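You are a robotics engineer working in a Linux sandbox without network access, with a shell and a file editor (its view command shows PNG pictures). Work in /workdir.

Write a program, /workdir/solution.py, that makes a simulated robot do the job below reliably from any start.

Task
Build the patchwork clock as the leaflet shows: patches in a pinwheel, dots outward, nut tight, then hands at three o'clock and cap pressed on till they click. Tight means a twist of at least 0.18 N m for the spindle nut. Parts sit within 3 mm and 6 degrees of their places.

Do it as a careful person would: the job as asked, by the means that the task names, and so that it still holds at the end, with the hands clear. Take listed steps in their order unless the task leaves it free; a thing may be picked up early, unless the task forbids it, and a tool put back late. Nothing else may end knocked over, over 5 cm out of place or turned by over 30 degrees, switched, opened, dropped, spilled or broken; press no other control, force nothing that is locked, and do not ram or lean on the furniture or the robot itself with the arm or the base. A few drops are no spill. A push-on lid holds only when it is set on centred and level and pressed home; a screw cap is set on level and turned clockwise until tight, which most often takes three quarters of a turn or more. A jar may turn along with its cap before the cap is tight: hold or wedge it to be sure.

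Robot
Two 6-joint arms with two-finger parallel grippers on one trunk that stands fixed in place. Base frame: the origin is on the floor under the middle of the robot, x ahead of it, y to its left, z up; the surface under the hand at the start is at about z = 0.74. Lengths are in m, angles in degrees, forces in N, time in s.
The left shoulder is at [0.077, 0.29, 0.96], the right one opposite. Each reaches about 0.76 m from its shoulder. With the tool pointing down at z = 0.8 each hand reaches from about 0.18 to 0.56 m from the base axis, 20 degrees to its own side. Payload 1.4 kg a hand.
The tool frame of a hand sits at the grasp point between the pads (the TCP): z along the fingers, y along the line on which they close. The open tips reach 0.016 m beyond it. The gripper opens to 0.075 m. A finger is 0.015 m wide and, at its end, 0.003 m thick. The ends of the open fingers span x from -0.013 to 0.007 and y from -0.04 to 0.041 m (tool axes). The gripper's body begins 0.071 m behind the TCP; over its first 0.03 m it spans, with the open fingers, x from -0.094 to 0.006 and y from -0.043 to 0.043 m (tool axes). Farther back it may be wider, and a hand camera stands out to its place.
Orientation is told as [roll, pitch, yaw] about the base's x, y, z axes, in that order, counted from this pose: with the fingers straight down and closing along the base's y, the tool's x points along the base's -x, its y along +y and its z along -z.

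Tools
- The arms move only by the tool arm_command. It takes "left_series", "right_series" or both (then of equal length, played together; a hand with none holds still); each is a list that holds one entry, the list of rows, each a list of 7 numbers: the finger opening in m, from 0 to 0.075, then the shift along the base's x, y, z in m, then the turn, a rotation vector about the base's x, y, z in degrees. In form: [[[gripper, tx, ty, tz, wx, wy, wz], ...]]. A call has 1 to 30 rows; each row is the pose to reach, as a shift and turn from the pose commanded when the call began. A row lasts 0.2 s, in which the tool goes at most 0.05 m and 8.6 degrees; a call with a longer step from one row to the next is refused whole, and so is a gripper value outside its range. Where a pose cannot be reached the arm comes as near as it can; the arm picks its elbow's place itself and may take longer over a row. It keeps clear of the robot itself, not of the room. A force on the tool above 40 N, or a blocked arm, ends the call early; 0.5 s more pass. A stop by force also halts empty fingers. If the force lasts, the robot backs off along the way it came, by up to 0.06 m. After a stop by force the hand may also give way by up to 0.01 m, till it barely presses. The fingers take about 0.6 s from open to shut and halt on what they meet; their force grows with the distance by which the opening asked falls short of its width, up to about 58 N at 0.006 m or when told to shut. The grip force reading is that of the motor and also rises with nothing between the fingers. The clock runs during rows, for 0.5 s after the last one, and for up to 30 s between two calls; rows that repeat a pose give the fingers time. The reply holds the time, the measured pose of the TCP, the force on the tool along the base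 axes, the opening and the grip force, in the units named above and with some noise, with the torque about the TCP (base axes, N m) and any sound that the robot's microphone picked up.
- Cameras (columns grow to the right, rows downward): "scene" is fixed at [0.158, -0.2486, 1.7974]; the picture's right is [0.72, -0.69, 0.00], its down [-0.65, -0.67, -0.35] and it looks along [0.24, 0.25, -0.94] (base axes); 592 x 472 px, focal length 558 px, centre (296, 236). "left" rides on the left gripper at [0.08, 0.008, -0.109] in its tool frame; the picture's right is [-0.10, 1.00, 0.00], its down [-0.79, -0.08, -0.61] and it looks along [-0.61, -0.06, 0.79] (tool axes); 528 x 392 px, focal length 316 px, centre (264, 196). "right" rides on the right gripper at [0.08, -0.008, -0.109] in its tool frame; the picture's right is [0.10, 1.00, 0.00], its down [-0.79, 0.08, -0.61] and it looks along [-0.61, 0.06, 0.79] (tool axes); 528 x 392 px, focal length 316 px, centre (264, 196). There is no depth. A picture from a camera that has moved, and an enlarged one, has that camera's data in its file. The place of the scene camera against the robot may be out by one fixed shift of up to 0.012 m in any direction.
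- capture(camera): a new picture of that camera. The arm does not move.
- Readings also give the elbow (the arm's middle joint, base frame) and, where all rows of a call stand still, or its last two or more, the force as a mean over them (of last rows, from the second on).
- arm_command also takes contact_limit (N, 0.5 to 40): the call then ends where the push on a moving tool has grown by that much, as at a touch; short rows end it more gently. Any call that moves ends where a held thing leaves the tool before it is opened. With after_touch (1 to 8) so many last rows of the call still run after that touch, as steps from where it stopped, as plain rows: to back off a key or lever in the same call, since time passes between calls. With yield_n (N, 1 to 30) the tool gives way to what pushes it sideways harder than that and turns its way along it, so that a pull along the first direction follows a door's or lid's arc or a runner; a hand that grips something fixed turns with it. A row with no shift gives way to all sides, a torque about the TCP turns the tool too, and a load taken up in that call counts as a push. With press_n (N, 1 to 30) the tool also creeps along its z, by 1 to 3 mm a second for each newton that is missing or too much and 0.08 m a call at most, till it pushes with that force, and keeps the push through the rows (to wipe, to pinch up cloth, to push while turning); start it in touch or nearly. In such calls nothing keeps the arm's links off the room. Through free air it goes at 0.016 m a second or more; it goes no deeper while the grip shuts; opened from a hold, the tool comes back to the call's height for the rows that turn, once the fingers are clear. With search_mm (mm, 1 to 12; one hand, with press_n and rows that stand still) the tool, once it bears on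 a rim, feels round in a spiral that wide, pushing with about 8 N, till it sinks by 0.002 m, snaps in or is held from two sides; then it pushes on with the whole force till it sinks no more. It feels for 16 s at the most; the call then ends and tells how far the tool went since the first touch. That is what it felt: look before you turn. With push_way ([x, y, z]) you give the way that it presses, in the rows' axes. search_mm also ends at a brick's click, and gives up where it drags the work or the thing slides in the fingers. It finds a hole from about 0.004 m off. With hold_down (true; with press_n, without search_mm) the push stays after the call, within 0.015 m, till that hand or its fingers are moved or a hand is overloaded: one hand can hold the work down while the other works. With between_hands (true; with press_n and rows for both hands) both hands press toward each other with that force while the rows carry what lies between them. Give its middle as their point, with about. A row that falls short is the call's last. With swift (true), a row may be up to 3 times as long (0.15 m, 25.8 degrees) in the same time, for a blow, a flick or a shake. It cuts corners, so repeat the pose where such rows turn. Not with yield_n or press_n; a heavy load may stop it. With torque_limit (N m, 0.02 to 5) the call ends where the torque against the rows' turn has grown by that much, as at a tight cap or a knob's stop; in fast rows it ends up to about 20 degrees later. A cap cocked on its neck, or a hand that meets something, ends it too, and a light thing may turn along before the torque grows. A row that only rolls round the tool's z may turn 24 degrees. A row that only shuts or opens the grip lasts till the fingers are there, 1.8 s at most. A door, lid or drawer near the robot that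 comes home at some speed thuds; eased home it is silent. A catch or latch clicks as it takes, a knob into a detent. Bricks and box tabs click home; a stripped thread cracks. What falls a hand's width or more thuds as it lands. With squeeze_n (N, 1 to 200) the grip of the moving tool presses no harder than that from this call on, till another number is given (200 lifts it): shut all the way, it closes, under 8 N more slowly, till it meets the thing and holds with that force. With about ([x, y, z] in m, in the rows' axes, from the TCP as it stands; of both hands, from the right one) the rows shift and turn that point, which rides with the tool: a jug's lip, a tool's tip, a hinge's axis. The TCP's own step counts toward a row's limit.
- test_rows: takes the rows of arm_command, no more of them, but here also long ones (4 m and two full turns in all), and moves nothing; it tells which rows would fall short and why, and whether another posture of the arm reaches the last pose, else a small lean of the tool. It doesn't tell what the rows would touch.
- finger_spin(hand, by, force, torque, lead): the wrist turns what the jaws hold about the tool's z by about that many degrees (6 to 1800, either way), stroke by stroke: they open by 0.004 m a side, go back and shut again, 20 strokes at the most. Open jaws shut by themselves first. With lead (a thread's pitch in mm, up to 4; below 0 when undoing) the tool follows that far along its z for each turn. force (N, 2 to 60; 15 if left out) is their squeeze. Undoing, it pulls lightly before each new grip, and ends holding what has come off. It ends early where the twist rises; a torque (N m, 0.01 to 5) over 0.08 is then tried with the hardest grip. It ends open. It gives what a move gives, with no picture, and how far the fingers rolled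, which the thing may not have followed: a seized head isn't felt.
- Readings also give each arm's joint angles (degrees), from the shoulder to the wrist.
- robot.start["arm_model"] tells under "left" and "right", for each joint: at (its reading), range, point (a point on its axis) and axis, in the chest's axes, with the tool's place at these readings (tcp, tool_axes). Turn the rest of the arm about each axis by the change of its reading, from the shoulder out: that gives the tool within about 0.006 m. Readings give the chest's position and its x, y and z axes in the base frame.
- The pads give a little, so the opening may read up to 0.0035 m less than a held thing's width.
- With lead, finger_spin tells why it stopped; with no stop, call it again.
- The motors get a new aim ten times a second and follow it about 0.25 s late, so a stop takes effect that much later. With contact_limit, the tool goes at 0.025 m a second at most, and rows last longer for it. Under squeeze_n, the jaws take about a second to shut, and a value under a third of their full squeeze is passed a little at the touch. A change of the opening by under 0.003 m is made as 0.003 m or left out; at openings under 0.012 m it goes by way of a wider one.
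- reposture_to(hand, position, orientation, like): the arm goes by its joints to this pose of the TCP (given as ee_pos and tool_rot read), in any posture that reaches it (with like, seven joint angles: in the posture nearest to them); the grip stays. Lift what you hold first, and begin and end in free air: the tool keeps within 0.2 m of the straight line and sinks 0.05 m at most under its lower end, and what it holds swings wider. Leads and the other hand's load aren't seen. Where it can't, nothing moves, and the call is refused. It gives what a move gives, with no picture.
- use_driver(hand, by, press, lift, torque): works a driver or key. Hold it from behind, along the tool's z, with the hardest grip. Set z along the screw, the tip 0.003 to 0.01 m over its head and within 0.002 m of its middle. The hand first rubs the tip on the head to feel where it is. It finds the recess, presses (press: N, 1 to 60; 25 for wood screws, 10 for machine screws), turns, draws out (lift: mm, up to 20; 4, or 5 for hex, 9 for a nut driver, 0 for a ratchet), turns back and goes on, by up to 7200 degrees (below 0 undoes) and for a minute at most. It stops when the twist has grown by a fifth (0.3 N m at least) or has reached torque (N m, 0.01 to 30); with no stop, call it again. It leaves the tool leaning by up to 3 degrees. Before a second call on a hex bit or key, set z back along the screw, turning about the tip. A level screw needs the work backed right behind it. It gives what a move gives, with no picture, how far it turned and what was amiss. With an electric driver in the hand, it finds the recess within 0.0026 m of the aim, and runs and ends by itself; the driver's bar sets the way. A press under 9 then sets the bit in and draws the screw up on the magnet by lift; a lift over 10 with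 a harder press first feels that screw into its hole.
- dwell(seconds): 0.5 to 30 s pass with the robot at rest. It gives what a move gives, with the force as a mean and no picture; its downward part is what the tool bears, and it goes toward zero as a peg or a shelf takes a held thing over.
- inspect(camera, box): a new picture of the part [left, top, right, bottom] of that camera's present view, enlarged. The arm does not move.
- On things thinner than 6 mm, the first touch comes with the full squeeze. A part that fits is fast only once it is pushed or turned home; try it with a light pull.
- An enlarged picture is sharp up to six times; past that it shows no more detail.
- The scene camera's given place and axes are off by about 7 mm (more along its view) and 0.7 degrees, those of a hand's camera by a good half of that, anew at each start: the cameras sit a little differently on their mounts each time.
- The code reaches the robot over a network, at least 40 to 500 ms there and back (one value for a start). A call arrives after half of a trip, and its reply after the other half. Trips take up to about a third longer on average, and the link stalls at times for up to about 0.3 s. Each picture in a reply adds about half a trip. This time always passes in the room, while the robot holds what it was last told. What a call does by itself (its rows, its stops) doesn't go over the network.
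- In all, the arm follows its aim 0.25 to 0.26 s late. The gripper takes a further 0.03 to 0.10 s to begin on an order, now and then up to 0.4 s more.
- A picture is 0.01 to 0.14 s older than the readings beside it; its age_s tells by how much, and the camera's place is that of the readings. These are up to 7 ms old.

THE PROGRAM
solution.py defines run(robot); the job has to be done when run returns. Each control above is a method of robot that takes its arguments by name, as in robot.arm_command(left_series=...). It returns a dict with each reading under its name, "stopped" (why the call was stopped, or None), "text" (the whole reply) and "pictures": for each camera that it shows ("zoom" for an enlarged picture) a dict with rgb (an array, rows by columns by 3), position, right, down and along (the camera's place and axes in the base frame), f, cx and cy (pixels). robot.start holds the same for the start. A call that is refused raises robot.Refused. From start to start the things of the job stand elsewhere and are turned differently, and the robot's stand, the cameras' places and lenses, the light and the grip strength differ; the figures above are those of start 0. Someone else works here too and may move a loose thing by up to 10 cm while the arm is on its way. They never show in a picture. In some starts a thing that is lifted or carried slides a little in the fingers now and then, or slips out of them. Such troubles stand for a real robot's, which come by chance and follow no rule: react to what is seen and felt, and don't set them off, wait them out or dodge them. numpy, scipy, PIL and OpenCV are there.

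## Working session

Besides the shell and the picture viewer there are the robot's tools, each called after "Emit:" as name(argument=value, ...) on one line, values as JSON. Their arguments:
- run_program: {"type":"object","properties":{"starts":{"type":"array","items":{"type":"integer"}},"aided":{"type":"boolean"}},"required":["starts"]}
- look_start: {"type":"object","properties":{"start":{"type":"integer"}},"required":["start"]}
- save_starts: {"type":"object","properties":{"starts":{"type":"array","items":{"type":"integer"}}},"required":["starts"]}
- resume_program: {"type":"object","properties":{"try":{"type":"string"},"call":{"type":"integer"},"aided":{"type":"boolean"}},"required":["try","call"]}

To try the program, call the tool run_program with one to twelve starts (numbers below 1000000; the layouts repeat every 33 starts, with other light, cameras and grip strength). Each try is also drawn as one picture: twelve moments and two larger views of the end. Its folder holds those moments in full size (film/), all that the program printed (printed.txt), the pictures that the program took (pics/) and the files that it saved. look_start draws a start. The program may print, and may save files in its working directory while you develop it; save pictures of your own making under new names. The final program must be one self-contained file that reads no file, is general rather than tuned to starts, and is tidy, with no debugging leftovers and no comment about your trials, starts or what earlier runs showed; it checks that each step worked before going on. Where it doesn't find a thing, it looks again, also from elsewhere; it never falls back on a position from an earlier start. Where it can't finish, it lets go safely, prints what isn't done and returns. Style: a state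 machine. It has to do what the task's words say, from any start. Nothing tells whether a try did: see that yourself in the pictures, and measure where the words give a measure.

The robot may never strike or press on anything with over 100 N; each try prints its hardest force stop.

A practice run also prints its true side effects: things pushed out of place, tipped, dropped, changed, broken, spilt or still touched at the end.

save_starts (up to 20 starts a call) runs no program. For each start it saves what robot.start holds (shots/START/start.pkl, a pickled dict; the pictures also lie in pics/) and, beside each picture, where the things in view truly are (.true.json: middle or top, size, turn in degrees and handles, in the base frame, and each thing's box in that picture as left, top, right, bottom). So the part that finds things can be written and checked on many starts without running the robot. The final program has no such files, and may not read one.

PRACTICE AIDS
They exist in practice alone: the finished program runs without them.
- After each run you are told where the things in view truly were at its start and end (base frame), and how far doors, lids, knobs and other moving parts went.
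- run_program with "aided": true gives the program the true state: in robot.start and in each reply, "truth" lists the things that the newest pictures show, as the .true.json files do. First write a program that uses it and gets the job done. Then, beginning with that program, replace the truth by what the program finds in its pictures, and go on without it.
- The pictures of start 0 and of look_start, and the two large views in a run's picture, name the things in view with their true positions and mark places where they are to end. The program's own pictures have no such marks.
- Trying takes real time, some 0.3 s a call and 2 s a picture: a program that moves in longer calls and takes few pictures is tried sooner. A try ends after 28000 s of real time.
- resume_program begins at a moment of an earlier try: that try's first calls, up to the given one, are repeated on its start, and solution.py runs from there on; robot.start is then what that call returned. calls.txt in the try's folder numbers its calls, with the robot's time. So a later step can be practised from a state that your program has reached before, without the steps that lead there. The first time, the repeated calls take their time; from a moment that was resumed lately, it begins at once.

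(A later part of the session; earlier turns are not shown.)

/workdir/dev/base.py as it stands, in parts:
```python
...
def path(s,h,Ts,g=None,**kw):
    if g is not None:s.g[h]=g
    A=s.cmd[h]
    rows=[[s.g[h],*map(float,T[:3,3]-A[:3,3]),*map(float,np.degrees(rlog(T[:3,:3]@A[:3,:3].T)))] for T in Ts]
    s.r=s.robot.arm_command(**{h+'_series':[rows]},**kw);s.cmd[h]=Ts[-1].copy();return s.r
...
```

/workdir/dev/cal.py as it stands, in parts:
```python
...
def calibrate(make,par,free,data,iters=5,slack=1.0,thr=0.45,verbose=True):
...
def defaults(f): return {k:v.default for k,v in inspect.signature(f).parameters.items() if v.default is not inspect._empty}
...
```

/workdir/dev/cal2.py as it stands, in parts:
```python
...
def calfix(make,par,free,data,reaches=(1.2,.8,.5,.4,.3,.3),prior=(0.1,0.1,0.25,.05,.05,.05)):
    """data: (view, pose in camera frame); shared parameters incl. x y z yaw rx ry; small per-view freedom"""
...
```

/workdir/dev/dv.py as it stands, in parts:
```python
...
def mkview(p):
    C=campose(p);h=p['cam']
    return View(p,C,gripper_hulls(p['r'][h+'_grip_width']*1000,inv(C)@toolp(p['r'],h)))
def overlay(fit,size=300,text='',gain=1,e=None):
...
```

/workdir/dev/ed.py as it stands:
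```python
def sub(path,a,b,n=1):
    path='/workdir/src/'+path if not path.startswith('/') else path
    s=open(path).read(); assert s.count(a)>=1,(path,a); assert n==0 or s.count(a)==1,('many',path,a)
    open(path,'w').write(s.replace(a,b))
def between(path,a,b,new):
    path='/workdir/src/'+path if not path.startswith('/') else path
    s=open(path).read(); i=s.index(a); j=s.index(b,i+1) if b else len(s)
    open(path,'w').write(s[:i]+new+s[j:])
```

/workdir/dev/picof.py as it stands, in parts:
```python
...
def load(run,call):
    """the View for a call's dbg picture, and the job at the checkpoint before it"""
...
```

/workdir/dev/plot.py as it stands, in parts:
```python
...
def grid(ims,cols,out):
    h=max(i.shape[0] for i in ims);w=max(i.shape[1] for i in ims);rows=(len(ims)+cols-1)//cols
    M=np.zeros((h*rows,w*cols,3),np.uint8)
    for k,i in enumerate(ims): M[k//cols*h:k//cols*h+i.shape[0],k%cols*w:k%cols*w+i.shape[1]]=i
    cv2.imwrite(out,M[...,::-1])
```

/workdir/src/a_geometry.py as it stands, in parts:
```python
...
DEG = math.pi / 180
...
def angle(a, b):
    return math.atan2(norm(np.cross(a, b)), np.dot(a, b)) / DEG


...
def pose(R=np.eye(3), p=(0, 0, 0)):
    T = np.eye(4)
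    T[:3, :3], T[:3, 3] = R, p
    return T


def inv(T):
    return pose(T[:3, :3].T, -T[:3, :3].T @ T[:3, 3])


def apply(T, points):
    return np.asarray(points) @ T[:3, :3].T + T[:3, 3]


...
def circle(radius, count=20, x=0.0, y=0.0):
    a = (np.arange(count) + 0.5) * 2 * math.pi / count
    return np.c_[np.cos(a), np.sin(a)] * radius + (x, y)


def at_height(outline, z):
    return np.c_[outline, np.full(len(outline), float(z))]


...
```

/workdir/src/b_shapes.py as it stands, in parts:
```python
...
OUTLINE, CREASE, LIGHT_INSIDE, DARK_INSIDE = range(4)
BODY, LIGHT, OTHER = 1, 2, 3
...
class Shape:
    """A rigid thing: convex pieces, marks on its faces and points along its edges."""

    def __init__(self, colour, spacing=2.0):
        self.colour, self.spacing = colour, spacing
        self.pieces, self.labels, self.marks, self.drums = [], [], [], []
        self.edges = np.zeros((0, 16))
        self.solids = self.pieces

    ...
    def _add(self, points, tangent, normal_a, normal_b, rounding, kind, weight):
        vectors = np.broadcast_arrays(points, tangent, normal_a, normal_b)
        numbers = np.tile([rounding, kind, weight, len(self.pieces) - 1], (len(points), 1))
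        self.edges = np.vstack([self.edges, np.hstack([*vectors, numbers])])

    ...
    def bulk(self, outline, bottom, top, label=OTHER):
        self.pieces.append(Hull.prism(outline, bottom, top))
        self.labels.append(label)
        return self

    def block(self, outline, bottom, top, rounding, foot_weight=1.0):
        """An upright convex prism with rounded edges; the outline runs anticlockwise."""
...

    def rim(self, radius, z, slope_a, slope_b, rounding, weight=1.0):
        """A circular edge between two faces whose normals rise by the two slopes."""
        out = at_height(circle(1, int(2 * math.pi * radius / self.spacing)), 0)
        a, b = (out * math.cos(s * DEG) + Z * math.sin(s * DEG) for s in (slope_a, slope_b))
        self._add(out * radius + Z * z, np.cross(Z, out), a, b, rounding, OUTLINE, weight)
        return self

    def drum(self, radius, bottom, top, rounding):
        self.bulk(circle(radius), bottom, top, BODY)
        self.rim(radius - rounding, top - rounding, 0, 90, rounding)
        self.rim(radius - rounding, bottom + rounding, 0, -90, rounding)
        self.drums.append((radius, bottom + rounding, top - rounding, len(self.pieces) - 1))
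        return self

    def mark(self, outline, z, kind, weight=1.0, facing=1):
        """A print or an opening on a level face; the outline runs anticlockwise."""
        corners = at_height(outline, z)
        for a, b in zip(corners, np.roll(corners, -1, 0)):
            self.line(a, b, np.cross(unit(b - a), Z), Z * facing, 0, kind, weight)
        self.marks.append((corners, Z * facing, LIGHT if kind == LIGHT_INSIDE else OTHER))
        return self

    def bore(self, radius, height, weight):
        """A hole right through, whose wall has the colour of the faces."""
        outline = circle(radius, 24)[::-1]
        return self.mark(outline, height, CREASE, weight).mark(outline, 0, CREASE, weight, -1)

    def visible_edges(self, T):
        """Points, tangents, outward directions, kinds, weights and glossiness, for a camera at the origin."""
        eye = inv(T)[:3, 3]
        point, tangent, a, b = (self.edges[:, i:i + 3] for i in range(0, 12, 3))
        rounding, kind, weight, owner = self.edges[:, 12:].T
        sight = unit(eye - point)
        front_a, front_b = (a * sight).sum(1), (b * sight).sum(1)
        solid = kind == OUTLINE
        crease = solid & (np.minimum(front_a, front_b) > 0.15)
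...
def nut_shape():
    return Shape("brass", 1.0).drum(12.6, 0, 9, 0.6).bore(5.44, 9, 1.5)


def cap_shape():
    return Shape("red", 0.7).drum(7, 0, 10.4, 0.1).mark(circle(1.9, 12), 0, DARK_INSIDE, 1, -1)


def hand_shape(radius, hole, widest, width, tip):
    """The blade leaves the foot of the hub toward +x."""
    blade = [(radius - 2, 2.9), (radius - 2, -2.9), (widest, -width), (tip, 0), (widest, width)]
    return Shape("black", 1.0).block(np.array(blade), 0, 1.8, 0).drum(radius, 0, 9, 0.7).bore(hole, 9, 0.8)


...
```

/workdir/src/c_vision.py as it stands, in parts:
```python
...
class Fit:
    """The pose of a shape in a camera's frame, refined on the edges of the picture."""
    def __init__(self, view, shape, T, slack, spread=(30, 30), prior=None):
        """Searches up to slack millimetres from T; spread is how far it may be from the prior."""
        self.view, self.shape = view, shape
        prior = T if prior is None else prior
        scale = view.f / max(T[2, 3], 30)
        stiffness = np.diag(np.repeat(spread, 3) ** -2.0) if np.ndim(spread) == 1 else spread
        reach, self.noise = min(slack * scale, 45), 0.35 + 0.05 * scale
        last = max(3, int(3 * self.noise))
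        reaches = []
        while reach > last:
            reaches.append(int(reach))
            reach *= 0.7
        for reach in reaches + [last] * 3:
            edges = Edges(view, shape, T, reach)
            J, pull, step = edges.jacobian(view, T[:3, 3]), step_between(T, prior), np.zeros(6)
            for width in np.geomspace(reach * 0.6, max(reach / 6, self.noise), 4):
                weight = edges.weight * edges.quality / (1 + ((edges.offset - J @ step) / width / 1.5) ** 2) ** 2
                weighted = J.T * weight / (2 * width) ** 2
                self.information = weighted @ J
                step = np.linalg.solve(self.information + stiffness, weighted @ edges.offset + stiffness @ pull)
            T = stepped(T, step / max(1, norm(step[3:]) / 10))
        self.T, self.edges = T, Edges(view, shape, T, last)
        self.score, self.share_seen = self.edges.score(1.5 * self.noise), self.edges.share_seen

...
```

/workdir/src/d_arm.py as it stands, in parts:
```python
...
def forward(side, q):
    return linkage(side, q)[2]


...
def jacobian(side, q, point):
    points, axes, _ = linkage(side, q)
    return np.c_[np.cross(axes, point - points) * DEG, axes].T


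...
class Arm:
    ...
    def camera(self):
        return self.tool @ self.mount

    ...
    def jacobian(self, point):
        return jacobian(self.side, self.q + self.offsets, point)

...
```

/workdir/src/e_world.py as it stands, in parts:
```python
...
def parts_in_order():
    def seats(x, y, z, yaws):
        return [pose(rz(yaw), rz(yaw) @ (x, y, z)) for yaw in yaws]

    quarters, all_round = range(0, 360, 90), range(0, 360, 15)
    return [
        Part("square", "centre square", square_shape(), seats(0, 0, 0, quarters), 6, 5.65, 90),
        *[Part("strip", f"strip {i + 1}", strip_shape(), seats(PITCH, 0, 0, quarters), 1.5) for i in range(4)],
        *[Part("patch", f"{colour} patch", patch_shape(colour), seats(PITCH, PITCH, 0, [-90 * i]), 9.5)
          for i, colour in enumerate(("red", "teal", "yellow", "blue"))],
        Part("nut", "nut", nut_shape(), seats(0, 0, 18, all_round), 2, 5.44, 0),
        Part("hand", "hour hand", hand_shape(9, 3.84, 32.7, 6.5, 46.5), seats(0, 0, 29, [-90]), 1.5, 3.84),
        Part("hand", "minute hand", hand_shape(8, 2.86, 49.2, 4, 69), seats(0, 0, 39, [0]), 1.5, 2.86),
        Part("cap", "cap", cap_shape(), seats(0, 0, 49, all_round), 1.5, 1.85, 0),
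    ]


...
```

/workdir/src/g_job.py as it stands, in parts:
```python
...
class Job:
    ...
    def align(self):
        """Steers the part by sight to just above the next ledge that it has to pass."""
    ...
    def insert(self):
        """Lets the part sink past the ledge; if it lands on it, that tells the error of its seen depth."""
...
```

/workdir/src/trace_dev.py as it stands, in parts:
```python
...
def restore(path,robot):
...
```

View /workdir/dev/m1.png

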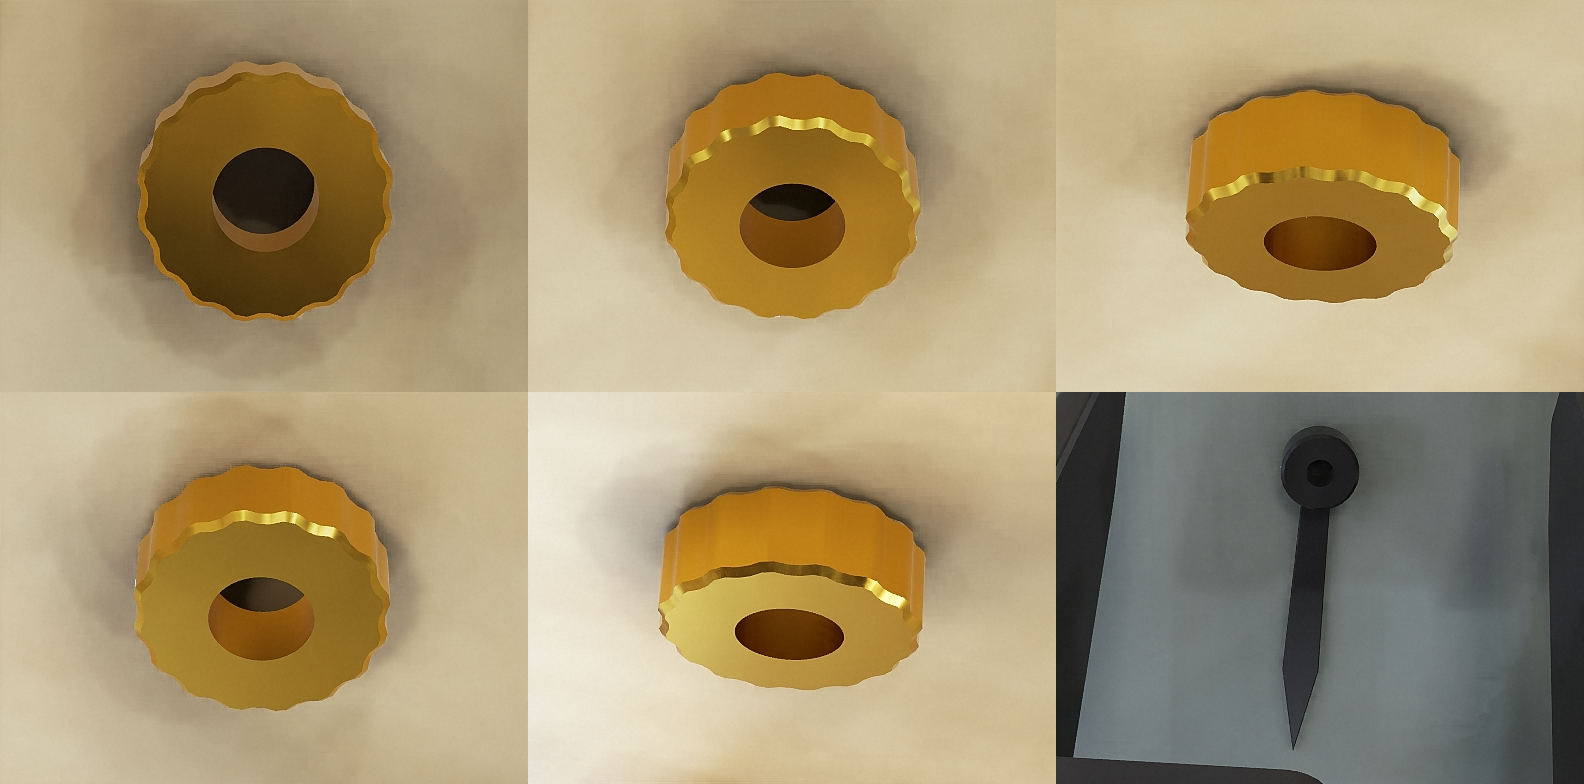

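```bash
cd /workdir/dev && python3 - <<'EOF'
from ed import *
between('b_shapes.py','    def drum(self','    def mark(','''    def drum(self, radius, height, chamfer):
        self.bulk(circle(radius), 0, height, BODY)
        for z, way in ((height, 1), (0, -1)):
            self.rim(radius, z - way * chamfer, 0, 45 * way).rim(radius - chamfer, z, 45 * way, 90 * way)
        self.drums.append((radius, chamfer, height - chamfer, len(self.pieces) - 1))
        return self

''')
between('b_shapes.py','    def rim(self','    def drum(','''    def rim(self, radius, z, slope_a, slope_b):
        """A circular edge between two faces whose normals rise by the two slopes."""
        out = at_height(circle(1, int(2 * math.pi * radius / self.spacing)), 0)
        a, b = (out * math.cos(s * DEG) + Z * math.sin(s * DEG) for s in (slope_a, slope_b))
        self._add(out * radius + Z * z, np.cross(Z, out), a, b, 0, OUTLINE, 1)
        return self

''')
sub('b_shapes.py','''    def __init__(self, colour, spacing=2.0):
        self.colour, self.spacing = colour, spacing
''','''    def __init__(self, colour, spacing=2.0, roughness=0.05):
        self.colour, self.spacing, self.roughness = colour, spacing, roughness
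''')
sub('c_vision.py','0.35 + 0.05 * scale','0.35 + shape.roughness * scale')
sub('b_shapes.py','Shape("brass", 1.0).drum(12.6, 0, 9, 0.6)','Shape("brass", 1.0, 0.2).drum(12.6, 9, 0.7)')
sub('b_shapes.py','.drum(7, 0, 10.4, 0.1)','.drum(7, 10.4, 0.1)')
sub('b_shapes.py','.block(np.array(blade), 0, 1.8, 0).drum(radius, 0, 9, 0.7)','.block(np.array(blade), 0.16, 1.88, 0).drum(radius, 9, 0.7)')
sub('e_world.py','hand_shape(9, 3.84, 32.7, 6.5, 46.5)','hand_shape(8.95, 3.88, 32.3, 6.37, 45.85)')
EOF
python3 - <<'EOF'
from cal import *
D=pickle.load(open('fits.pkl','rb'))
dat=[(mkview(p),T) for n,c,p,T,s in D if n=='minute hand' and s>.45]
p,F=calibrate(hand_shape,dict(radius=7.95,hole=2.88,widest=48,width=4,tip=67.8),'radius hole widest width'.split(),dat)
dat=[(mkview(p),T) for n,c,p,T,s in D if n=='hour hand' and s>.45]
p,F=calibrate(hand_shape,dict(radius=8.95,hole=3.88,widest=32.3,width=6.37,tip=45.85),'radius hole widest width'.split(),dat)
C=[Fit(mkview(p),cap_shape(),T,1) for n,c,p,T,s in D if n=='spindle cap' and s>.3]
C.sort(key=lambda f:-f.view.f/f.T[2,3]);print([(int(f.view.f/f.T[2,3]),int(angle(inv(f.T)[:3,3],Z))) for f in C])
ims=[]
for f in C[:10]:
    f.edges.pixels=f.edges.pixels[::6];ims.append(overlay(f,310))
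grid(ims,5,'m1.png')
EOF
```

```text
15 score [0.67 0.84 0.92] {'radius': '7.95~0.05', 'hole': '2.75~0.04', 'widest': '48.05~0.37', 'width': '3.88~0.04'}
16 score [0.7  0.85 0.92] {'radius': '8.93~0.03', 'hole': '3.80~0.04', 'widest': '32.32~0.16', 'width': '6.38~0.04'}
[(7, 30), (6, 29), (6, 27), (6, 25), (6, 28), (6, 36), (6, 33), (6, 34)]
```

View /workdir/dev/m1.png

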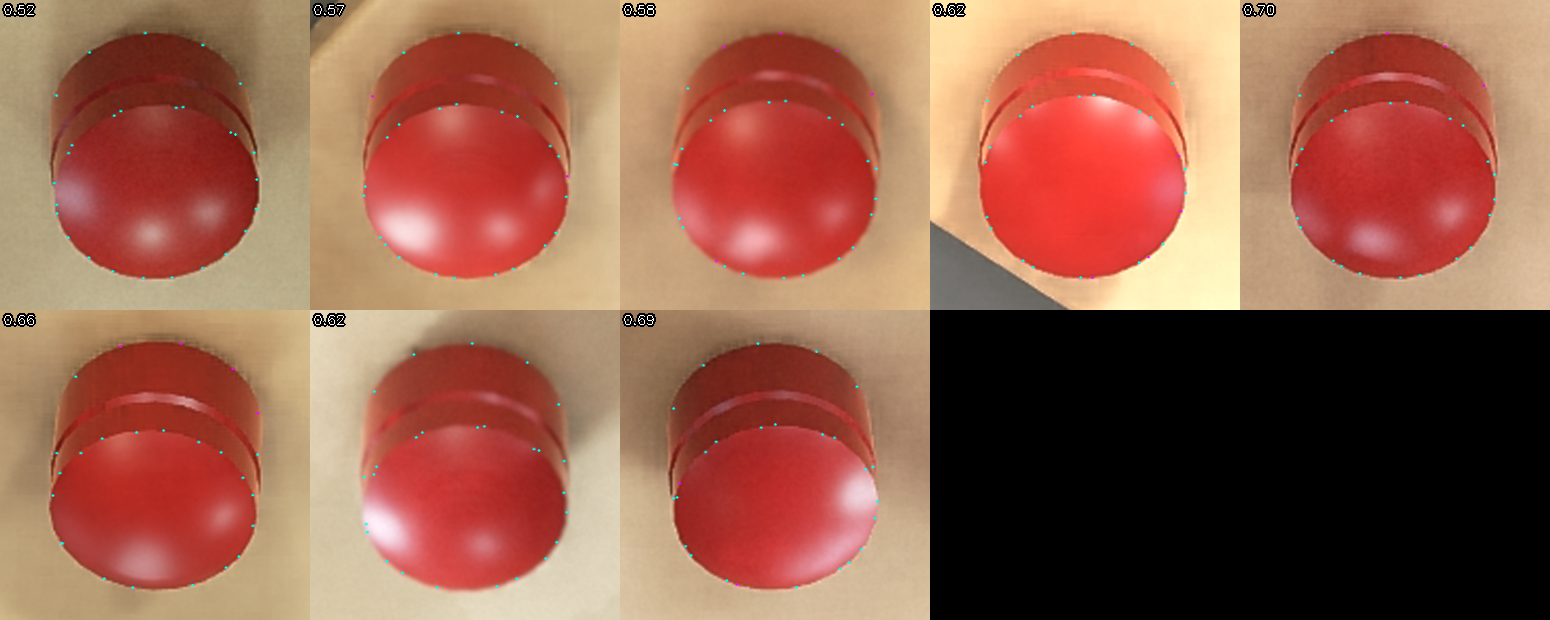

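```bash
cd /workdir/dev && python3 - <<'EOF'
from ed import *
between('b_shapes.py','    def drum(self','    def mark(','''    def drum(self, radius, height, *rims):
        """An upright cylinder whose edges are given by rims."""
        self.bulk(circle(radius), 0, height, BODY)
        self.drums.append((radius, 0.7, height - 0.7, len(self.pieces) - 1))
        for rim in rims:
            self.rim(*rim)
        return self

    def ring(self, radius, hole, hole_weight):
        """A chamfered ring; the wall of its hole has the colour of its faces."""
        self.drum(radius, 9, (radius - 0.7, 0, -45, -90), (radius, 0.7, 0, -45), (radius, 8.3, 0, 45),
                  (radius - 0.7, 9, 45, 90))
        outline = circle(hole, 24)[::-1]
        return self.mark(outline, 9, CREASE, hole_weight).mark(outline, 0, CREASE, hole_weight, -1)

''')
between('b_shapes.py','    def bore(self','    def visible_edges','')
sub('b_shapes.py','.drum(12.6, 9, 0.7).bore(5.44, 9, 1.5)','.ring(12.6, 5.44, 1.5)')
sub('b_shapes.py','.drum(radius, 9, 0.7).bore(hole, 9, 0.8)','.ring(radius, hole, 0.8)')
between('b_shapes.py','def cap_shape','def hand_shape','''def cap_shape(radius=7, top=10.2, groove=6.2, c=0.6):
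    shape = Shape("red", 0.7).drum(radius, 11, (radius - c, 0, -45, -90), (radius, c, 0, -45), (radius, groove, 0, 1), (radius, top, 0, 70))
    return shape.mark(circle(1.9, 12), 0, DARK_INSIDE, 1, -1)


''')
sub('e_world.py','hand_shape(8, 2.86, 49.2, 4, 69)','hand_shape(7.95, 2.85, 48, 3.9, 67.8)')
EOF
python3 - <<'EOF'
from cal import *
D=pickle.load(open('fits.pkl','rb'))
dat=[(mkview(p),T) for n,c,p,T,s in D if n=='spindle cap' and s>.3]
from cal2 import calfix
# level the poses in the room
dat=[(v,inv(v.camera)@pose(np.eye(3),apply(v.camera@T,[0,0,5])-[0,0,5])) for v,T in dat]
p,F=calfix(cap_shape,defaults(cap_shape),'top groove',dat,(1,.7,.5,.5,.4,.4),(5,5,20,1,1,1))
grid([overlay(f,390) for f in F],4,'m1.png')
EOF
```

```text
8 score [0.57 0.62 0.67] top=11.01~0.13 groove=6.63~0.12 own [-0.02 -0.42  1.31  0.28 -0.15 -0.13] [0.04 0.08 0.21 1.05 0.52 0.41]
```

View /workdir/dev/m1.png

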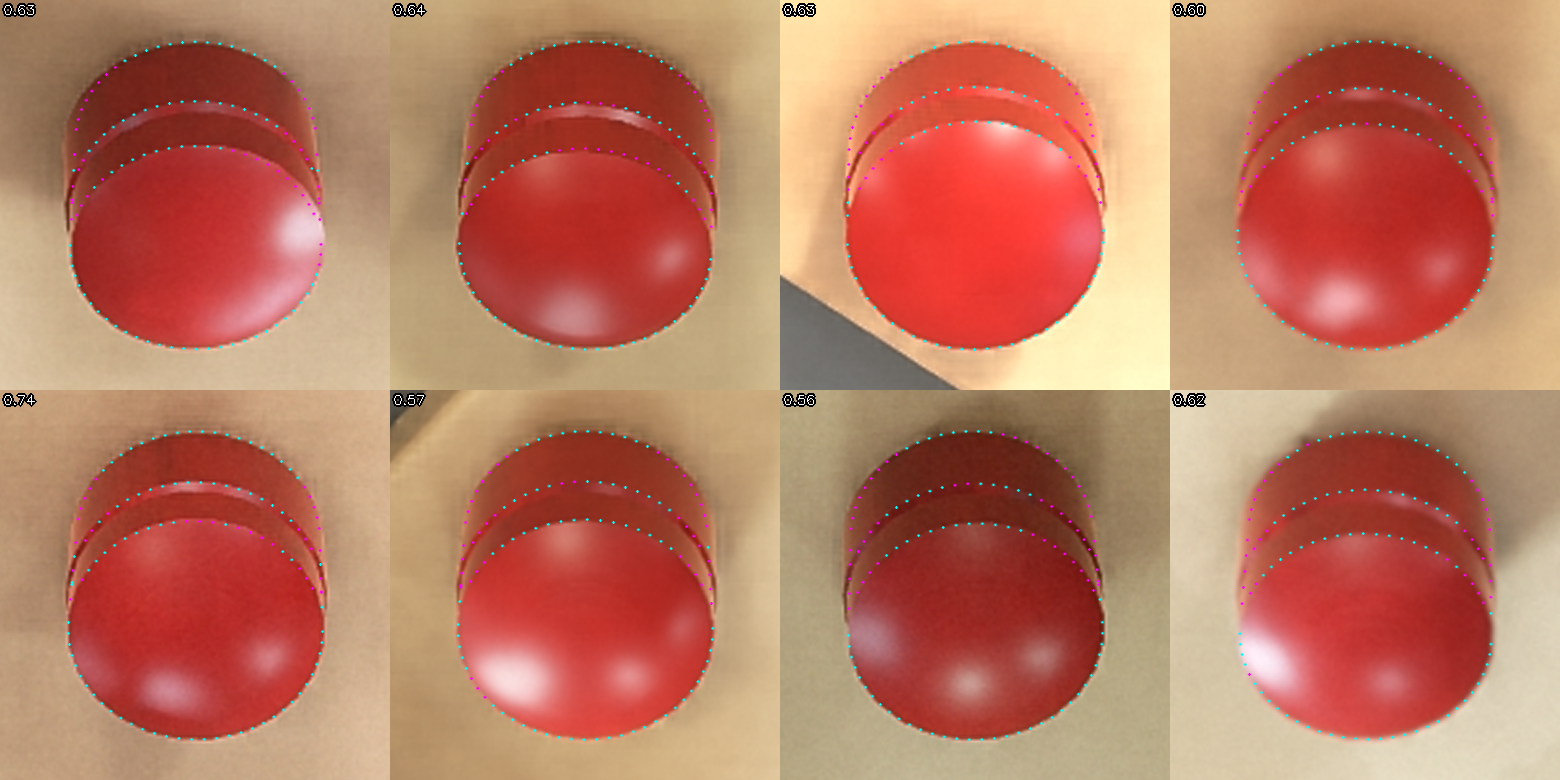

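```bash
cd /workdir/dev && python3 - <<'EOF'
from ed import *
between('b_shapes.py','def cap_shape','def hand_shape','''def cap_shape(radius=6.97, top=10.5, groove=6.3, c=0.7, upper=6.7, g2=6.9):
    shape = Shape("red", 0.7).drum(radius, 11, (radius - c, 0, -45, -90), (radius, c, 0, -45), (radius, groove, 0, 45), (upper, g2, 0, 1), (upper, top, 0, 70))
    shape.drums[0] = (radius, 0.7, groove, 0)
    return shape.mark(circle(1.9, 12), 0, DARK_INSIDE, 1, -1)


''')
EOF
python3 - <<'EOF'
from cal import *
D=pickle.load(open('fits.pkl','rb'))
dat=[(mkview(p),T) for n,c,p,T,s in D if n=='spindle cap' and s>.3]
from cal2 import calfix
dat=[(v,inv(v.camera)@pose(np.eye(3),apply(v.camera,apply(T,[0,0,5])*.965)-[0,0,5])) for v,T in dat]
p,F=calfix(cap_shape,defaults(cap_shape),'top groove upper g2',dat,(.7,.5,.5,.4,.4,.4,.4),(5,5,20,1,1,1))
grid([overlay(f,390) for f in F[:4]],4,'m1.png')
EOF
```

```text
8 score [0.42 0.48 0.57] top=10.62~0.13 groove=6.61~0.12 upper=6.87~0.04 g2=7.56~0.15 own [-0.07 -0.46  3.65  0.28 -0.19 -0.15] [0.09 0.09 0.21 1.12 0.51 0.42]
```

View /workdir/dev/m1.png

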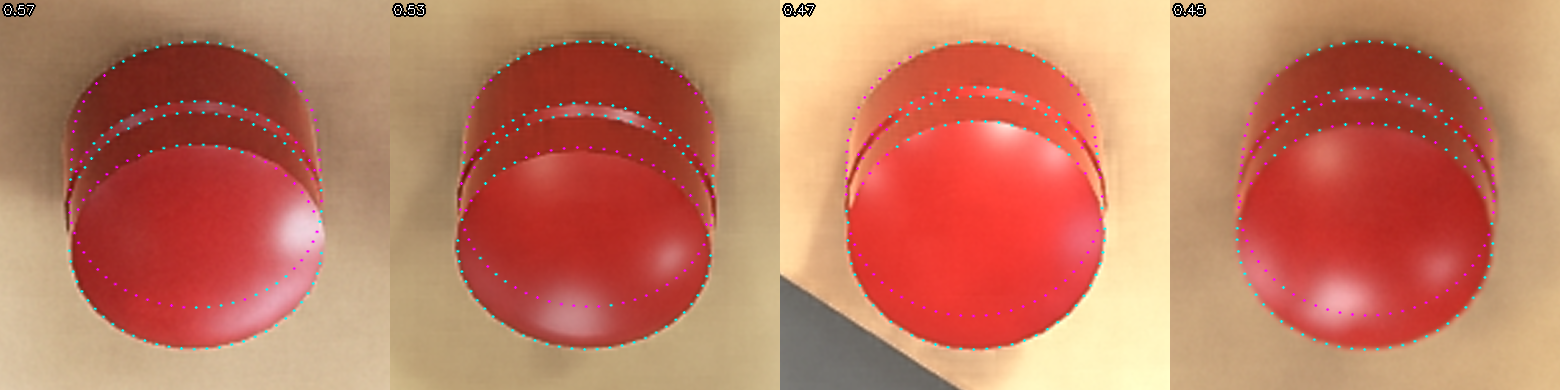

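```bash
cd /workdir/dev && cat > mv.py <<'EOF'
import pickle,sys,numpy as np
np.set_printoptions(precision=2,suppress=True,linewidth=220)
def moves(run):
    f=open(f'/workdir/runs/{run}/moves.pkl','rb');M=[]
    try:
        while 1: M.append(pickle.load(f))
    except EOFError: return M
if __name__=='__main__':
    for c,k,a,q0,w,q,p,fr,F,T in moves(sys.argv[1]):
        if int(sys.argv[2])<=c<=int(sys.argv[3]):
            want=w if k=='nudge' else w[-1]-q0
            print(c,k[0],int(fr),' '.join(f'j{j+1}:{want[j]:+.2f}>{(q-q0)[j]:+.2f}' for j in range(6) if abs(want[j])>.025 or abs((q-q0)[j])>.05),p[:,1] if abs(want[1])>.025 else '')
EOF
python3 mv.py 024_start1 95 262; cd ..; dev/tr 024_start1 90 420 'sank|insert' | grep -v STATE
```

```text
95 n 0 j1:-0.46>-0.62 j3:+0.00>+0.59 j4:-1.24>-1.43 j5:+0.57>+0.62 j6:+0.36>+0.50 
98 g 0 j1:+0.20>+0.11 j2:+0.81>+0.41 j3:+0.72>+0.93 j4:-1.69>-1.87 j5:-0.19>-0.41 j6:-0.26>-0.39 [1.47 1.63]
101 n 0 j1:+0.00>+0.05 j2:+0.69>+0.34 j4:-0.15>-0.47 j5:+0.48>+0.59 [2.3  3.65]
104 n 0 j1:+0.00>-0.07 j2:+0.49>+0.79 j3:+0.00>-0.11 j4:+0.16>+0.29 j5:-0.07>-0.09 [2.3  3.65]
113 n 0 j2:+0.00>-0.06 j4:-1.19>-1.47 j5:-0.05>-0.02 
116 n 0 j1:+0.00>-0.15 j2:+0.86>+0.29 j3:+0.00>+0.28 j4:-0.25>-0.22 [2.3  3.65]
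119 n 0 j1:+0.00>+0.08 j2:+0.63>+0.01 j3:+0.00>+0.24 j4:-0.34>-0.45 j5:+0.03>+0.17 [2.3  3.65]
122 n 0 j2:+0.56>+0.03 j4:-0.06>-0.02 j5:-0.12>-0.18 [2.3  3.65]
125 n 0 j2:+0.54>+0.05 j3:+0.00>+0.16 j4:-0.06>-0.21 [2.3  3.65]
128 n 0 j1:+0.00>+0.07 j2:+0.44>+0.03 j3:+0.00>+0.22 j4:-0.05>-0.40 j5:+0.03>+0.07 [2.3  3.65]
131 n 0 j3:+0.00>-0.12 j4:+0.40>+0.31 j5:-0.05>-0.17 
134 n 0 j1:+0.00>-0.11 j2:+0.00>-0.06 j4:+0.37>+0.12 j5:+0.13>+0.17 
137 n 0 j2:+0.41>+0.15 j4:-0.10>-0.04 j5:+0.04>+0.09 [2.3  3.65]
140 n 0 j1:+0.00>+0.10 j2:+0.29>-0.00 j3:+0.00>+0.15 j4:-0.10>-0.44 j5:-0.09>-0.18 [2.3  3.65]
143 n 0 j1:+0.00>-0.09 j4:+0.32>+0.24 j5:+0.03>+0.18 
146 n 0 j1:+0.00>+0.09 j2:+0.25>+0.16 j4:-0.03>-0.05 j5:-0.07>-0.09 [2.3  3.65]
155 n 0 j2:+0.00>+0.06 j3:+0.00>-0.10 j4:-0.40>-0.04 j5:-0.05>-0.12 
158 n 0 j1:+0.00>+0.06 j4:-0.33>-0.05 
161 n 0 j3:+0.00>+0.05 j4:-0.33>-0.03 
164 n 0 j4:-0.33>-0.00 
167 n 0 j2:+0.00>-0.07 j4:-0.33>-0.35 j5:-0.01>+0.08 
170 n 0 j1:+0.11>+0.00 j2:+0.58>+0.05 j3:+0.00>+0.51 j4:-0.27>-0.48 j5:-0.22>-0.11 j6:+0.23>+0.31 [2.3  3.65]
173 n 0 j1:+0.00>-0.12 j2:+0.43>+0.04 j4:-0.28>-0.25 j5:+0.05>+0.12 [2.3  3.65]
176 n 0 j2:+0.00>-0.08 j3:+0.00>+0.20 j4:+0.24>-0.02 j5:-0.10>-0.23 
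179 n 0 j2:+0.39>+0.17 j3:+0.00>-0.43 j4:-0.12>+0.09 j5:+0.05>+0.23 [2.3  3.65]
182 n 0 j1:+0.12>+0.13 j3:+0.00>-0.27 j4:+0.32>+0.69 j5:-0.46>-0.51 j6:-0.20>-0.20 
185 n 0 j3:+0.00>+0.06 j4:-0.10>-0.02 j5:+0.36>+0.50 
188 n 0 j1:+0.07>+0.03 j2:+0.53>+0.08 j3:+0.00>+0.09 j4:-0.40>-0.09 j5:-0.26>-0.22 j6:+0.07>+0.11 [2.3  3.65]
191 n 0 j1:+0.11>+0.14 j2:+0.48>+0.02 j3:+0.00>-0.06 j4:-0.44>-0.26 j5:-0.20>-0.16 j6:-0.13>-0.14 [2.3  3.65]
194 n 0 j1:+0.00>-0.11 j2:+0.00>-0.06 j3:+0.00>+0.05 j4:+0.17>-0.02 j5:+0.13>+0.20 
197 n 0 j1:+0.11>+0.05 j3:+0.00>-0.05 j4:+0.17>+0.04 j5:-0.33>-0.34 j6:-0.08>+0.01 
200 n 0 j4:+0.17>+0.03 j5:+0.12>+0.30 
203 n 0 j1:+0.00>+0.10 j2:+0.00>+0.05 j4:+0.16>+0.21 j5:-0.15>-0.25 
206 g 0 j1:-0.08>-0.02 j2:-0.72>-0.64 j3:+2.23>+2.90 j4:-2.04>-2.57 j5:+0.34>+0.39 j6:+0.31>+0.52 [1.47 1.63]
209 n 0 j2:-0.30>-0.49 j5:-0.20>-0.22 [2.3  3.65]
212 n 0 j2:+0.21>-0.00 j3:+0.00>+0.64 j5:+0.04>+0.08 [2.3  3.65]
215 n 0 j2:-0.12>-0.64 j3:+0.00>+0.24 j4:-0.51>-0.70 j5:-0.06>-0.09 [2.3  3.65]
218 n 0 j4:+0.18>+0.01 
221 n 0 j1:+0.13>+0.01 j3:+0.00>-0.06 j4:+0.12>+0.08 j5:-0.37>-0.39 j6:-0.48>-0.40 
224 n 0 j1:+0.00>-0.14 j2:-0.15>-0.41 j4:+0.19>-0.04 j5:+0.18>+0.37 [2.3  3.65]
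227 n 0 j1:+0.00>+0.10 j2:+0.00>-0.07 j3:+0.00>+0.10 j4:+0.35>+0.24 j5:-0.11>-0.28 
230 n 0 j2:+0.60>+0.11 j3:+0.00>-0.11 j4:-0.29>-0.20 j5:+0.07>+0.18 [2.3  3.65]
233 n 0 j1:+0.00>+0.06 j4:+0.29>+0.38 
236 n 0 j2:+0.60>-0.08 j3:+0.00>+0.34 j4:-0.39>-0.46 [2.3  3.65]
239 n 0 j2:+0.53>+0.07 j4:-0.28>-0.25 [2.3  3.65]
242 n 0 j1:+0.00>+0.10 j4:+0.30>+0.17 j5:-0.03>-0.20 
245 n 0 j1:+0.00>-0.13 j2:+0.53>+0.15 j3:+0.00>-0.09 j4:-0.17>-0.17 j5:+0.15>+0.28 [2.3  3.65]
248 n 0 j4:+0.33>+0.21 j5:-0.08>-0.16 
251 n 0 j1:+0.00>-0.08 j2:+0.49>+0.04 j3:+0.00>+0.08 j4:-0.10>-0.15 j5:-0.02>+0.06 [2.3  3.65]
254 n 0 j2:+0.45>+0.67 j4:-0.09>+0.08 [2.3  3.65]
257 n 0 j1:+0.00>+0.05 j4:-0.14>-0.00 
260 n 0 j1:+0.00>+0.08 j4:-0.14>-0.05 j5:-0.01>-0.06 
[107] sank 2 2 [-0.03 -0.01 1.13 -0.16 0.09 -0.01] [-3.6 -3.12 -4.66] [-2. -0.9 1.6]
[110] insert [3.5 3.04 -51.4 0.59 -1.21 0.3] gap -3.60 depth 0.00 sight [-0.06 0.58 -0.81]
[149] sank 2 2 [0.02 0.57 0.02 0.05 0.01 -0.] [-1.53 -1.06 -4.66] [-3. -1.9 2.]
[152] insert [0.76 0.51 -36.78 0.37 -0.87 0.37] gap -2.22 depth 0.00 sight [-0.06 0.58 -0.81]
[263] sank 2 2 [-0.03 0.29 -0. -0.09 0.08 0.01] [-0.28 -0.22 -2.32] [1.1 0.5 2.5]
[266] insert [-0.07 -0.1 -27.38 -0.1 0.14 -0.02] gap -1.12 depth 0.00 sight [-0.05 0.59 -0.81]
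[296] sank 2 2 [-0.01 0.34 0.09 -0.03 0. 0.01] [-0.92 -0.91 -3.08] [-0.8 -0.5 2.2]
[299] insert [0.67 0.7 -26.99 0.74 -1.19 0.01] gap -1.51 depth -0.97 sight [-0.07 0.62 -0.78]
[416] sank 2 2 [-0.09 0.4 0.1 -0.21 -0.03 0.01] [0.01 -1.15 -3.61] [-2. -1.7 3.]
[419] insert [0.59 1.14 -24.62 0.22 0.1 -0.03] gap -3.88 depth -2.32 sight [-0.05 0.62 -0.78]
```

```bash
cd /workdir/dev && cat > cpl.py <<'EOF'
from mv import *
import glob,re,os
sys.path.insert(0,'../src')
from g_job import *
runs=[os.path.basename(os.path.dirname(f)) for p in sys.argv[1:] for f in sorted(glob.glob(f'../runs/{p}/moves.pkl'))]
A=[];B=[];N=[]
for run in runs:
    seat={};part='';M=moves(run)
    for l in open(f'../runs/{run}/trace.txt'):
        if ' PART ' in l: part=l
        m=re.match(r'\[(\d+)\]\s+seat \[(.*?)\]',l)
        if m and 'hand' not in part and 'nut' not in part and 'cap' not in part: seat[int(m[1])]=np.array(m[2].split(),float)
    cks=sorted(glob.glob(f'../runs/{run}/ck/*align.pkl'))
    if not cks: continue
    job,_=restore(cks[0],None);Rc=job.bench.clock[:3,:3]
    for c,k,a,q0,w,q,p,fr,F,T in M:
        if k!='nudge': continue
        N.append((w*(abs(w)>.025),q-q0,p))
        if c-1 in seat and c+2 in seat:
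            side=1 if a=='left' else -1;J=jacobian(side,q0,apply(forward(side,q0),20*Z))[:3]
            d=Rc@(seat[c-1]-seat[c+2])[:3];pul=abs(w)>.025
            A.append(np.c_[J*((q-q0)*pul),J*((q-q0)*~pul),J*np.sign(w)*pul]);B.append(d)
A=np.vstack(A);B=np.hstack(B)
r=least_squares(lambda x:np.r_[A@x-B,.05*(x-np.r_[np.ones(12),np.zeros(6)])],np.ones(18),loss='soft_l1',f_scale=.2)
print(len(B)//3,'gain pulsed',r.x[:6],'\nunpulsed',r.x[6:12],'\nplay',r.x[12:],'res',np.median(abs(r.fun)))
W=np.array([n[0] for n in N]);D=np.array([n[1] for n in N])
for j in range(6):
    k=W[:,j]==0;Xm=np.c_[W>0,W<0,np.ones(len(W))][k].astype(float);x=np.linalg.lstsq(Xm,D[k,j],rcond=None)[0]
    print('j',j+1,'unpulsed n',k.sum(),'by +',x[:6],'by -',x[6:12],'c %.2f sd %.3f -> %.3f'%(x[12],D[k,j].std(),(D[k,j]-Xm@x).std()))
for j in range(6):
    print('j',j+1,*[f'|{lo}-{hi}: n{k.sum()} err {np.mean((D-W)[k,j]*np.sign(W[k,j])):+.2f}±{np.std((D-W)[k,j]*np.sign(W[k,j])):.2f}' for lo,hi in((.02,.1),(.1,.2),(.2,.4),(.4,.8),(.8,2)) for k in [(abs(W[:,j])>lo)&(abs(W[:,j])<=hi)] if k.sum()>3])
EOF
python3 cpl.py '019*' '024*' '016*'
```

```text
176 gain pulsed [1.   1.03 1.   1.06 0.98 1.05] 
unpulsed [-0.01  0.96  0.99  0.92  0.13 -0.81] 
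play [ 0.   -0.01 -0.   -0.01 -0.02  0.04] res 0.11398847692794992
j 1 unpulsed n 281 by + [ 0.    0.   -0.   -0.01 -0.03 -0.04] by - [ 0.    0.01  0.    0.    0.02 -0.01] c 0.01 sd 0.064 -> 0.060
j 2 unpulsed n 166 by + [ 0.09 -0.    0.   -0.02  0.01 -0.  ] by - [ 0.01 -0.    0.   -0.02 -0.   -0.06] c 0.02 sd 0.055 -> 0.052
j 3 unpulsed n 314 by + [ 0.1   0.    0.   -0.03  0.05  0.16] by - [-0.1   0.04  0.    0.    0.05 -0.14] c 0.00 sd 0.217 -> 0.207
j 4 unpulsed n 11 by + [ 0.   -0.03 -0.    0.   -0.07  0.  ] by - [ 0.   -0.06  0.    0.   -0.03  0.  ] c 0.06 sd 0.042 -> 0.026
j 5 unpulsed n 70 by + [ 0.   -0.02  0.   -0.01  0.    0.01] by - [ 0.01 -0.01 -0.   -0.01  0.    0.  ] c 0.01 sd 0.043 -> 0.042
j 6 unpulsed n 276 by + [ 0.   -0.    0.    0.01 -0.   -0.  ] by - [-0.01  0.    0.    0.   -0.01  0.  ] c -0.00 sd 0.035 -> 0.035
j 1 |0.1-0.2: n11 err -0.05±0.06 |0.2-0.4: n14 err +0.04±0.11 |0.4-0.8: n6 err +0.08±0.14
j 2 |0.1-0.2: n47 err -0.03±0.18 |0.2-0.4: n50 err -0.10±0.20 |0.4-0.8: n45 err -0.20±0.32 |0.8-2: n5 err -0.04±0.27
j 3
j 4 |0.02-0.1: n62 err -0.01±0.14 |0.1-0.2: n77 err -0.04±0.15 |0.2-0.4: n113 err -0.10±0.19 |0.4-0.8: n40 err -0.07±0.23 |0.8-2: n11 err +0.22±0.29
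j 5 |0.02-0.1: n96 err +0.01±0.07 |0.1-0.2: n52 err -0.03±0.10 |0.2-0.4: n37 err -0.06±0.10 |0.4-0.8: n38 err -0.02±0.12 |0.8-2: n21 err +0.09±0.14
j 6 |0.02-0.1: n6 err -0.02±0.05 |0.1-0.2: n11 err -0.05±0.07 |0.2-0.4: n11 err -0.04±0.13 |0.4-0.8: n6 err -0.04±0.12 |0.8-2: n4 err +0.01±0.10
```

```bash
cd /workdir/dev && cat > aimoff.py <<'EOF'
from mv import *
import glob,re,os
sys.path.insert(0,'../src')
from g_job import *
runs=[os.path.basename(os.path.dirname(f)) for p in sys.argv[1:] for f in sorted(glob.glob(f'../runs/{p}/moves.pkl'))]
for run in runs:
    M=moves(run)
    for arm in('left','right'):
        R=[];d3=[];fr=None;L=[];Tq=[]
        for c,k,a,q0,w,q,p,free,F,T in M:
            if a!=arm: continue
            if k=='glide': fr=p
            side=1 if a=='left' else -1;J=jacobian(side,q,forward(side,q)[:3,3]);aim=q0+w if k=='nudge' else w[-1]
            lead=J.T@np.r_[-F/1000/DEG,-T]/STIFFNESS;R.append(lead-(aim-q));L.append(aim-q);Tq.append(lead)
            if k=='nudge' and abs(w[2])<.025: d3.append(((q-q0)[2],np.sign(w[1])*(abs(w[1])>.025),q[2]))
        R=np.array(R);d3=np.array(d3);L=np.array(L);Tq=np.array(Tq)
        if len(d3)>8: print(run,arm[0],'off',R.mean(0),'sd',R.std(0)[1:4],'fric',fr[:,1],fr[:,2],'j3 drift',*[f'{s}:{d3[d3[:,1]==s,0].mean():+.2f}±{d3[d3[:,1]==s,0].std():.2f}' for s in(0,1,-1) if (d3[:,1]==s).any()],'q3 %d'%d3[:,2].mean())
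EOF
python3 aimoff.py '019*' '024*' '016*'
```

```text
019_start1 r off [-0.01  0.12  0.13  0.95  0.   -0.14] sd [0.65 0.63 3.91] fric [1.39 1.42] [0.67 1.47] j3 drift 0:+0.03±0.06 1:+0.09±0.19 -1:+0.00±0.01 q3 65
019_start2 r off [-0.05 -0.08 -0.14 -0.95 -0.13  0.09] sd [0.7  0.57 4.29] fric [1.5  1.48] [1.09 1.47] j3 drift 0:-0.03±0.06 1:+0.03±0.10 q3 65
019_start24 l off [-0.01  0.11  0.19  1.    0.02 -0.04] sd [0.69 0.68 4.6 ] fric [1.41 1.86] [0.55 1.29] j3 drift 0:+0.01±0.06 1:+0.11±0.18 q3 56
019_start24 r off [ 0.09 -0.3  -0.2  -2.    0.29  0.02] sd [0.57 0.66 4.24] fric [1.84 1.88] [0.68 1.5 ] j3 drift 0:+0.00±0.06 1:+0.02±0.02 q3 60
024_start1 r off [ 0.08 -0.85  0.12  1.28 -0.02 -0.05] sd [1.97 0.88 4.54] fric [2.73 1.31] [0.76 1.55] j3 drift 0:+0.07±0.19 1:+0.07±0.20 -1:+0.06±0.12 q3 58
024_start2 l off [-0.02 -0.    0.06 -0.1   0.06 -0.01] sd [0.69 0.73 4.62] fric [1.53 1.7 ] [0.54 1.2 ] j3 drift 0:+0.01±0.02 1:+0.08±0.08 -1:+0.59±0.00 q3 67
024_start2 r off [-0.01  0.09 -0.    0.23 -0.09  0.05] sd [0.69 0.61 4.19] fric [1.58 1.49] [0.76 1.  ] j3 drift 0:+0.01±0.11 1:-0.11±0.13 q3 56
024_start6 l off [ 0.03  0.04  0.    0.14  0.04 -0.09] sd [0.52 0.58 3.6 ] fric [1.48 1.64] [0.76 1.14] j3 drift 0:+0.01±0.03 1:+0.01±0.04 q3 84
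024_start6 r off [ 0.03  0.   -0.04 -0.22  0.1  -0.1 ] sd [0.81 0.97 6.09] fric [1.3  1.56] [0.67 1.11] j3 drift 0:-0.04±0.18 1:-0.18±0.55 -1:+0.10±0.37 q3 54
024_start9 l off [-0.04  0.01 -0.07 -0.2  -0.11  0.01] sd [0.57 0.84 3.68] fric [1.52 1.55] [0.98 1.13] j3 drift 0:+0.00±0.02 1:+0.01±0.02 -1:+0.00±0.02 q3 66
024_start9 r off [ 0.   -0.08 -0.25 -1.07  0.06 -0.07] sd [0.8  0.75 5.28] fric [1.35 1.47] [1.   1.31] j3 drift 0:-0.05±0.08 1:-0.06±0.11 -1:+0.02±0.17 q3 57
```

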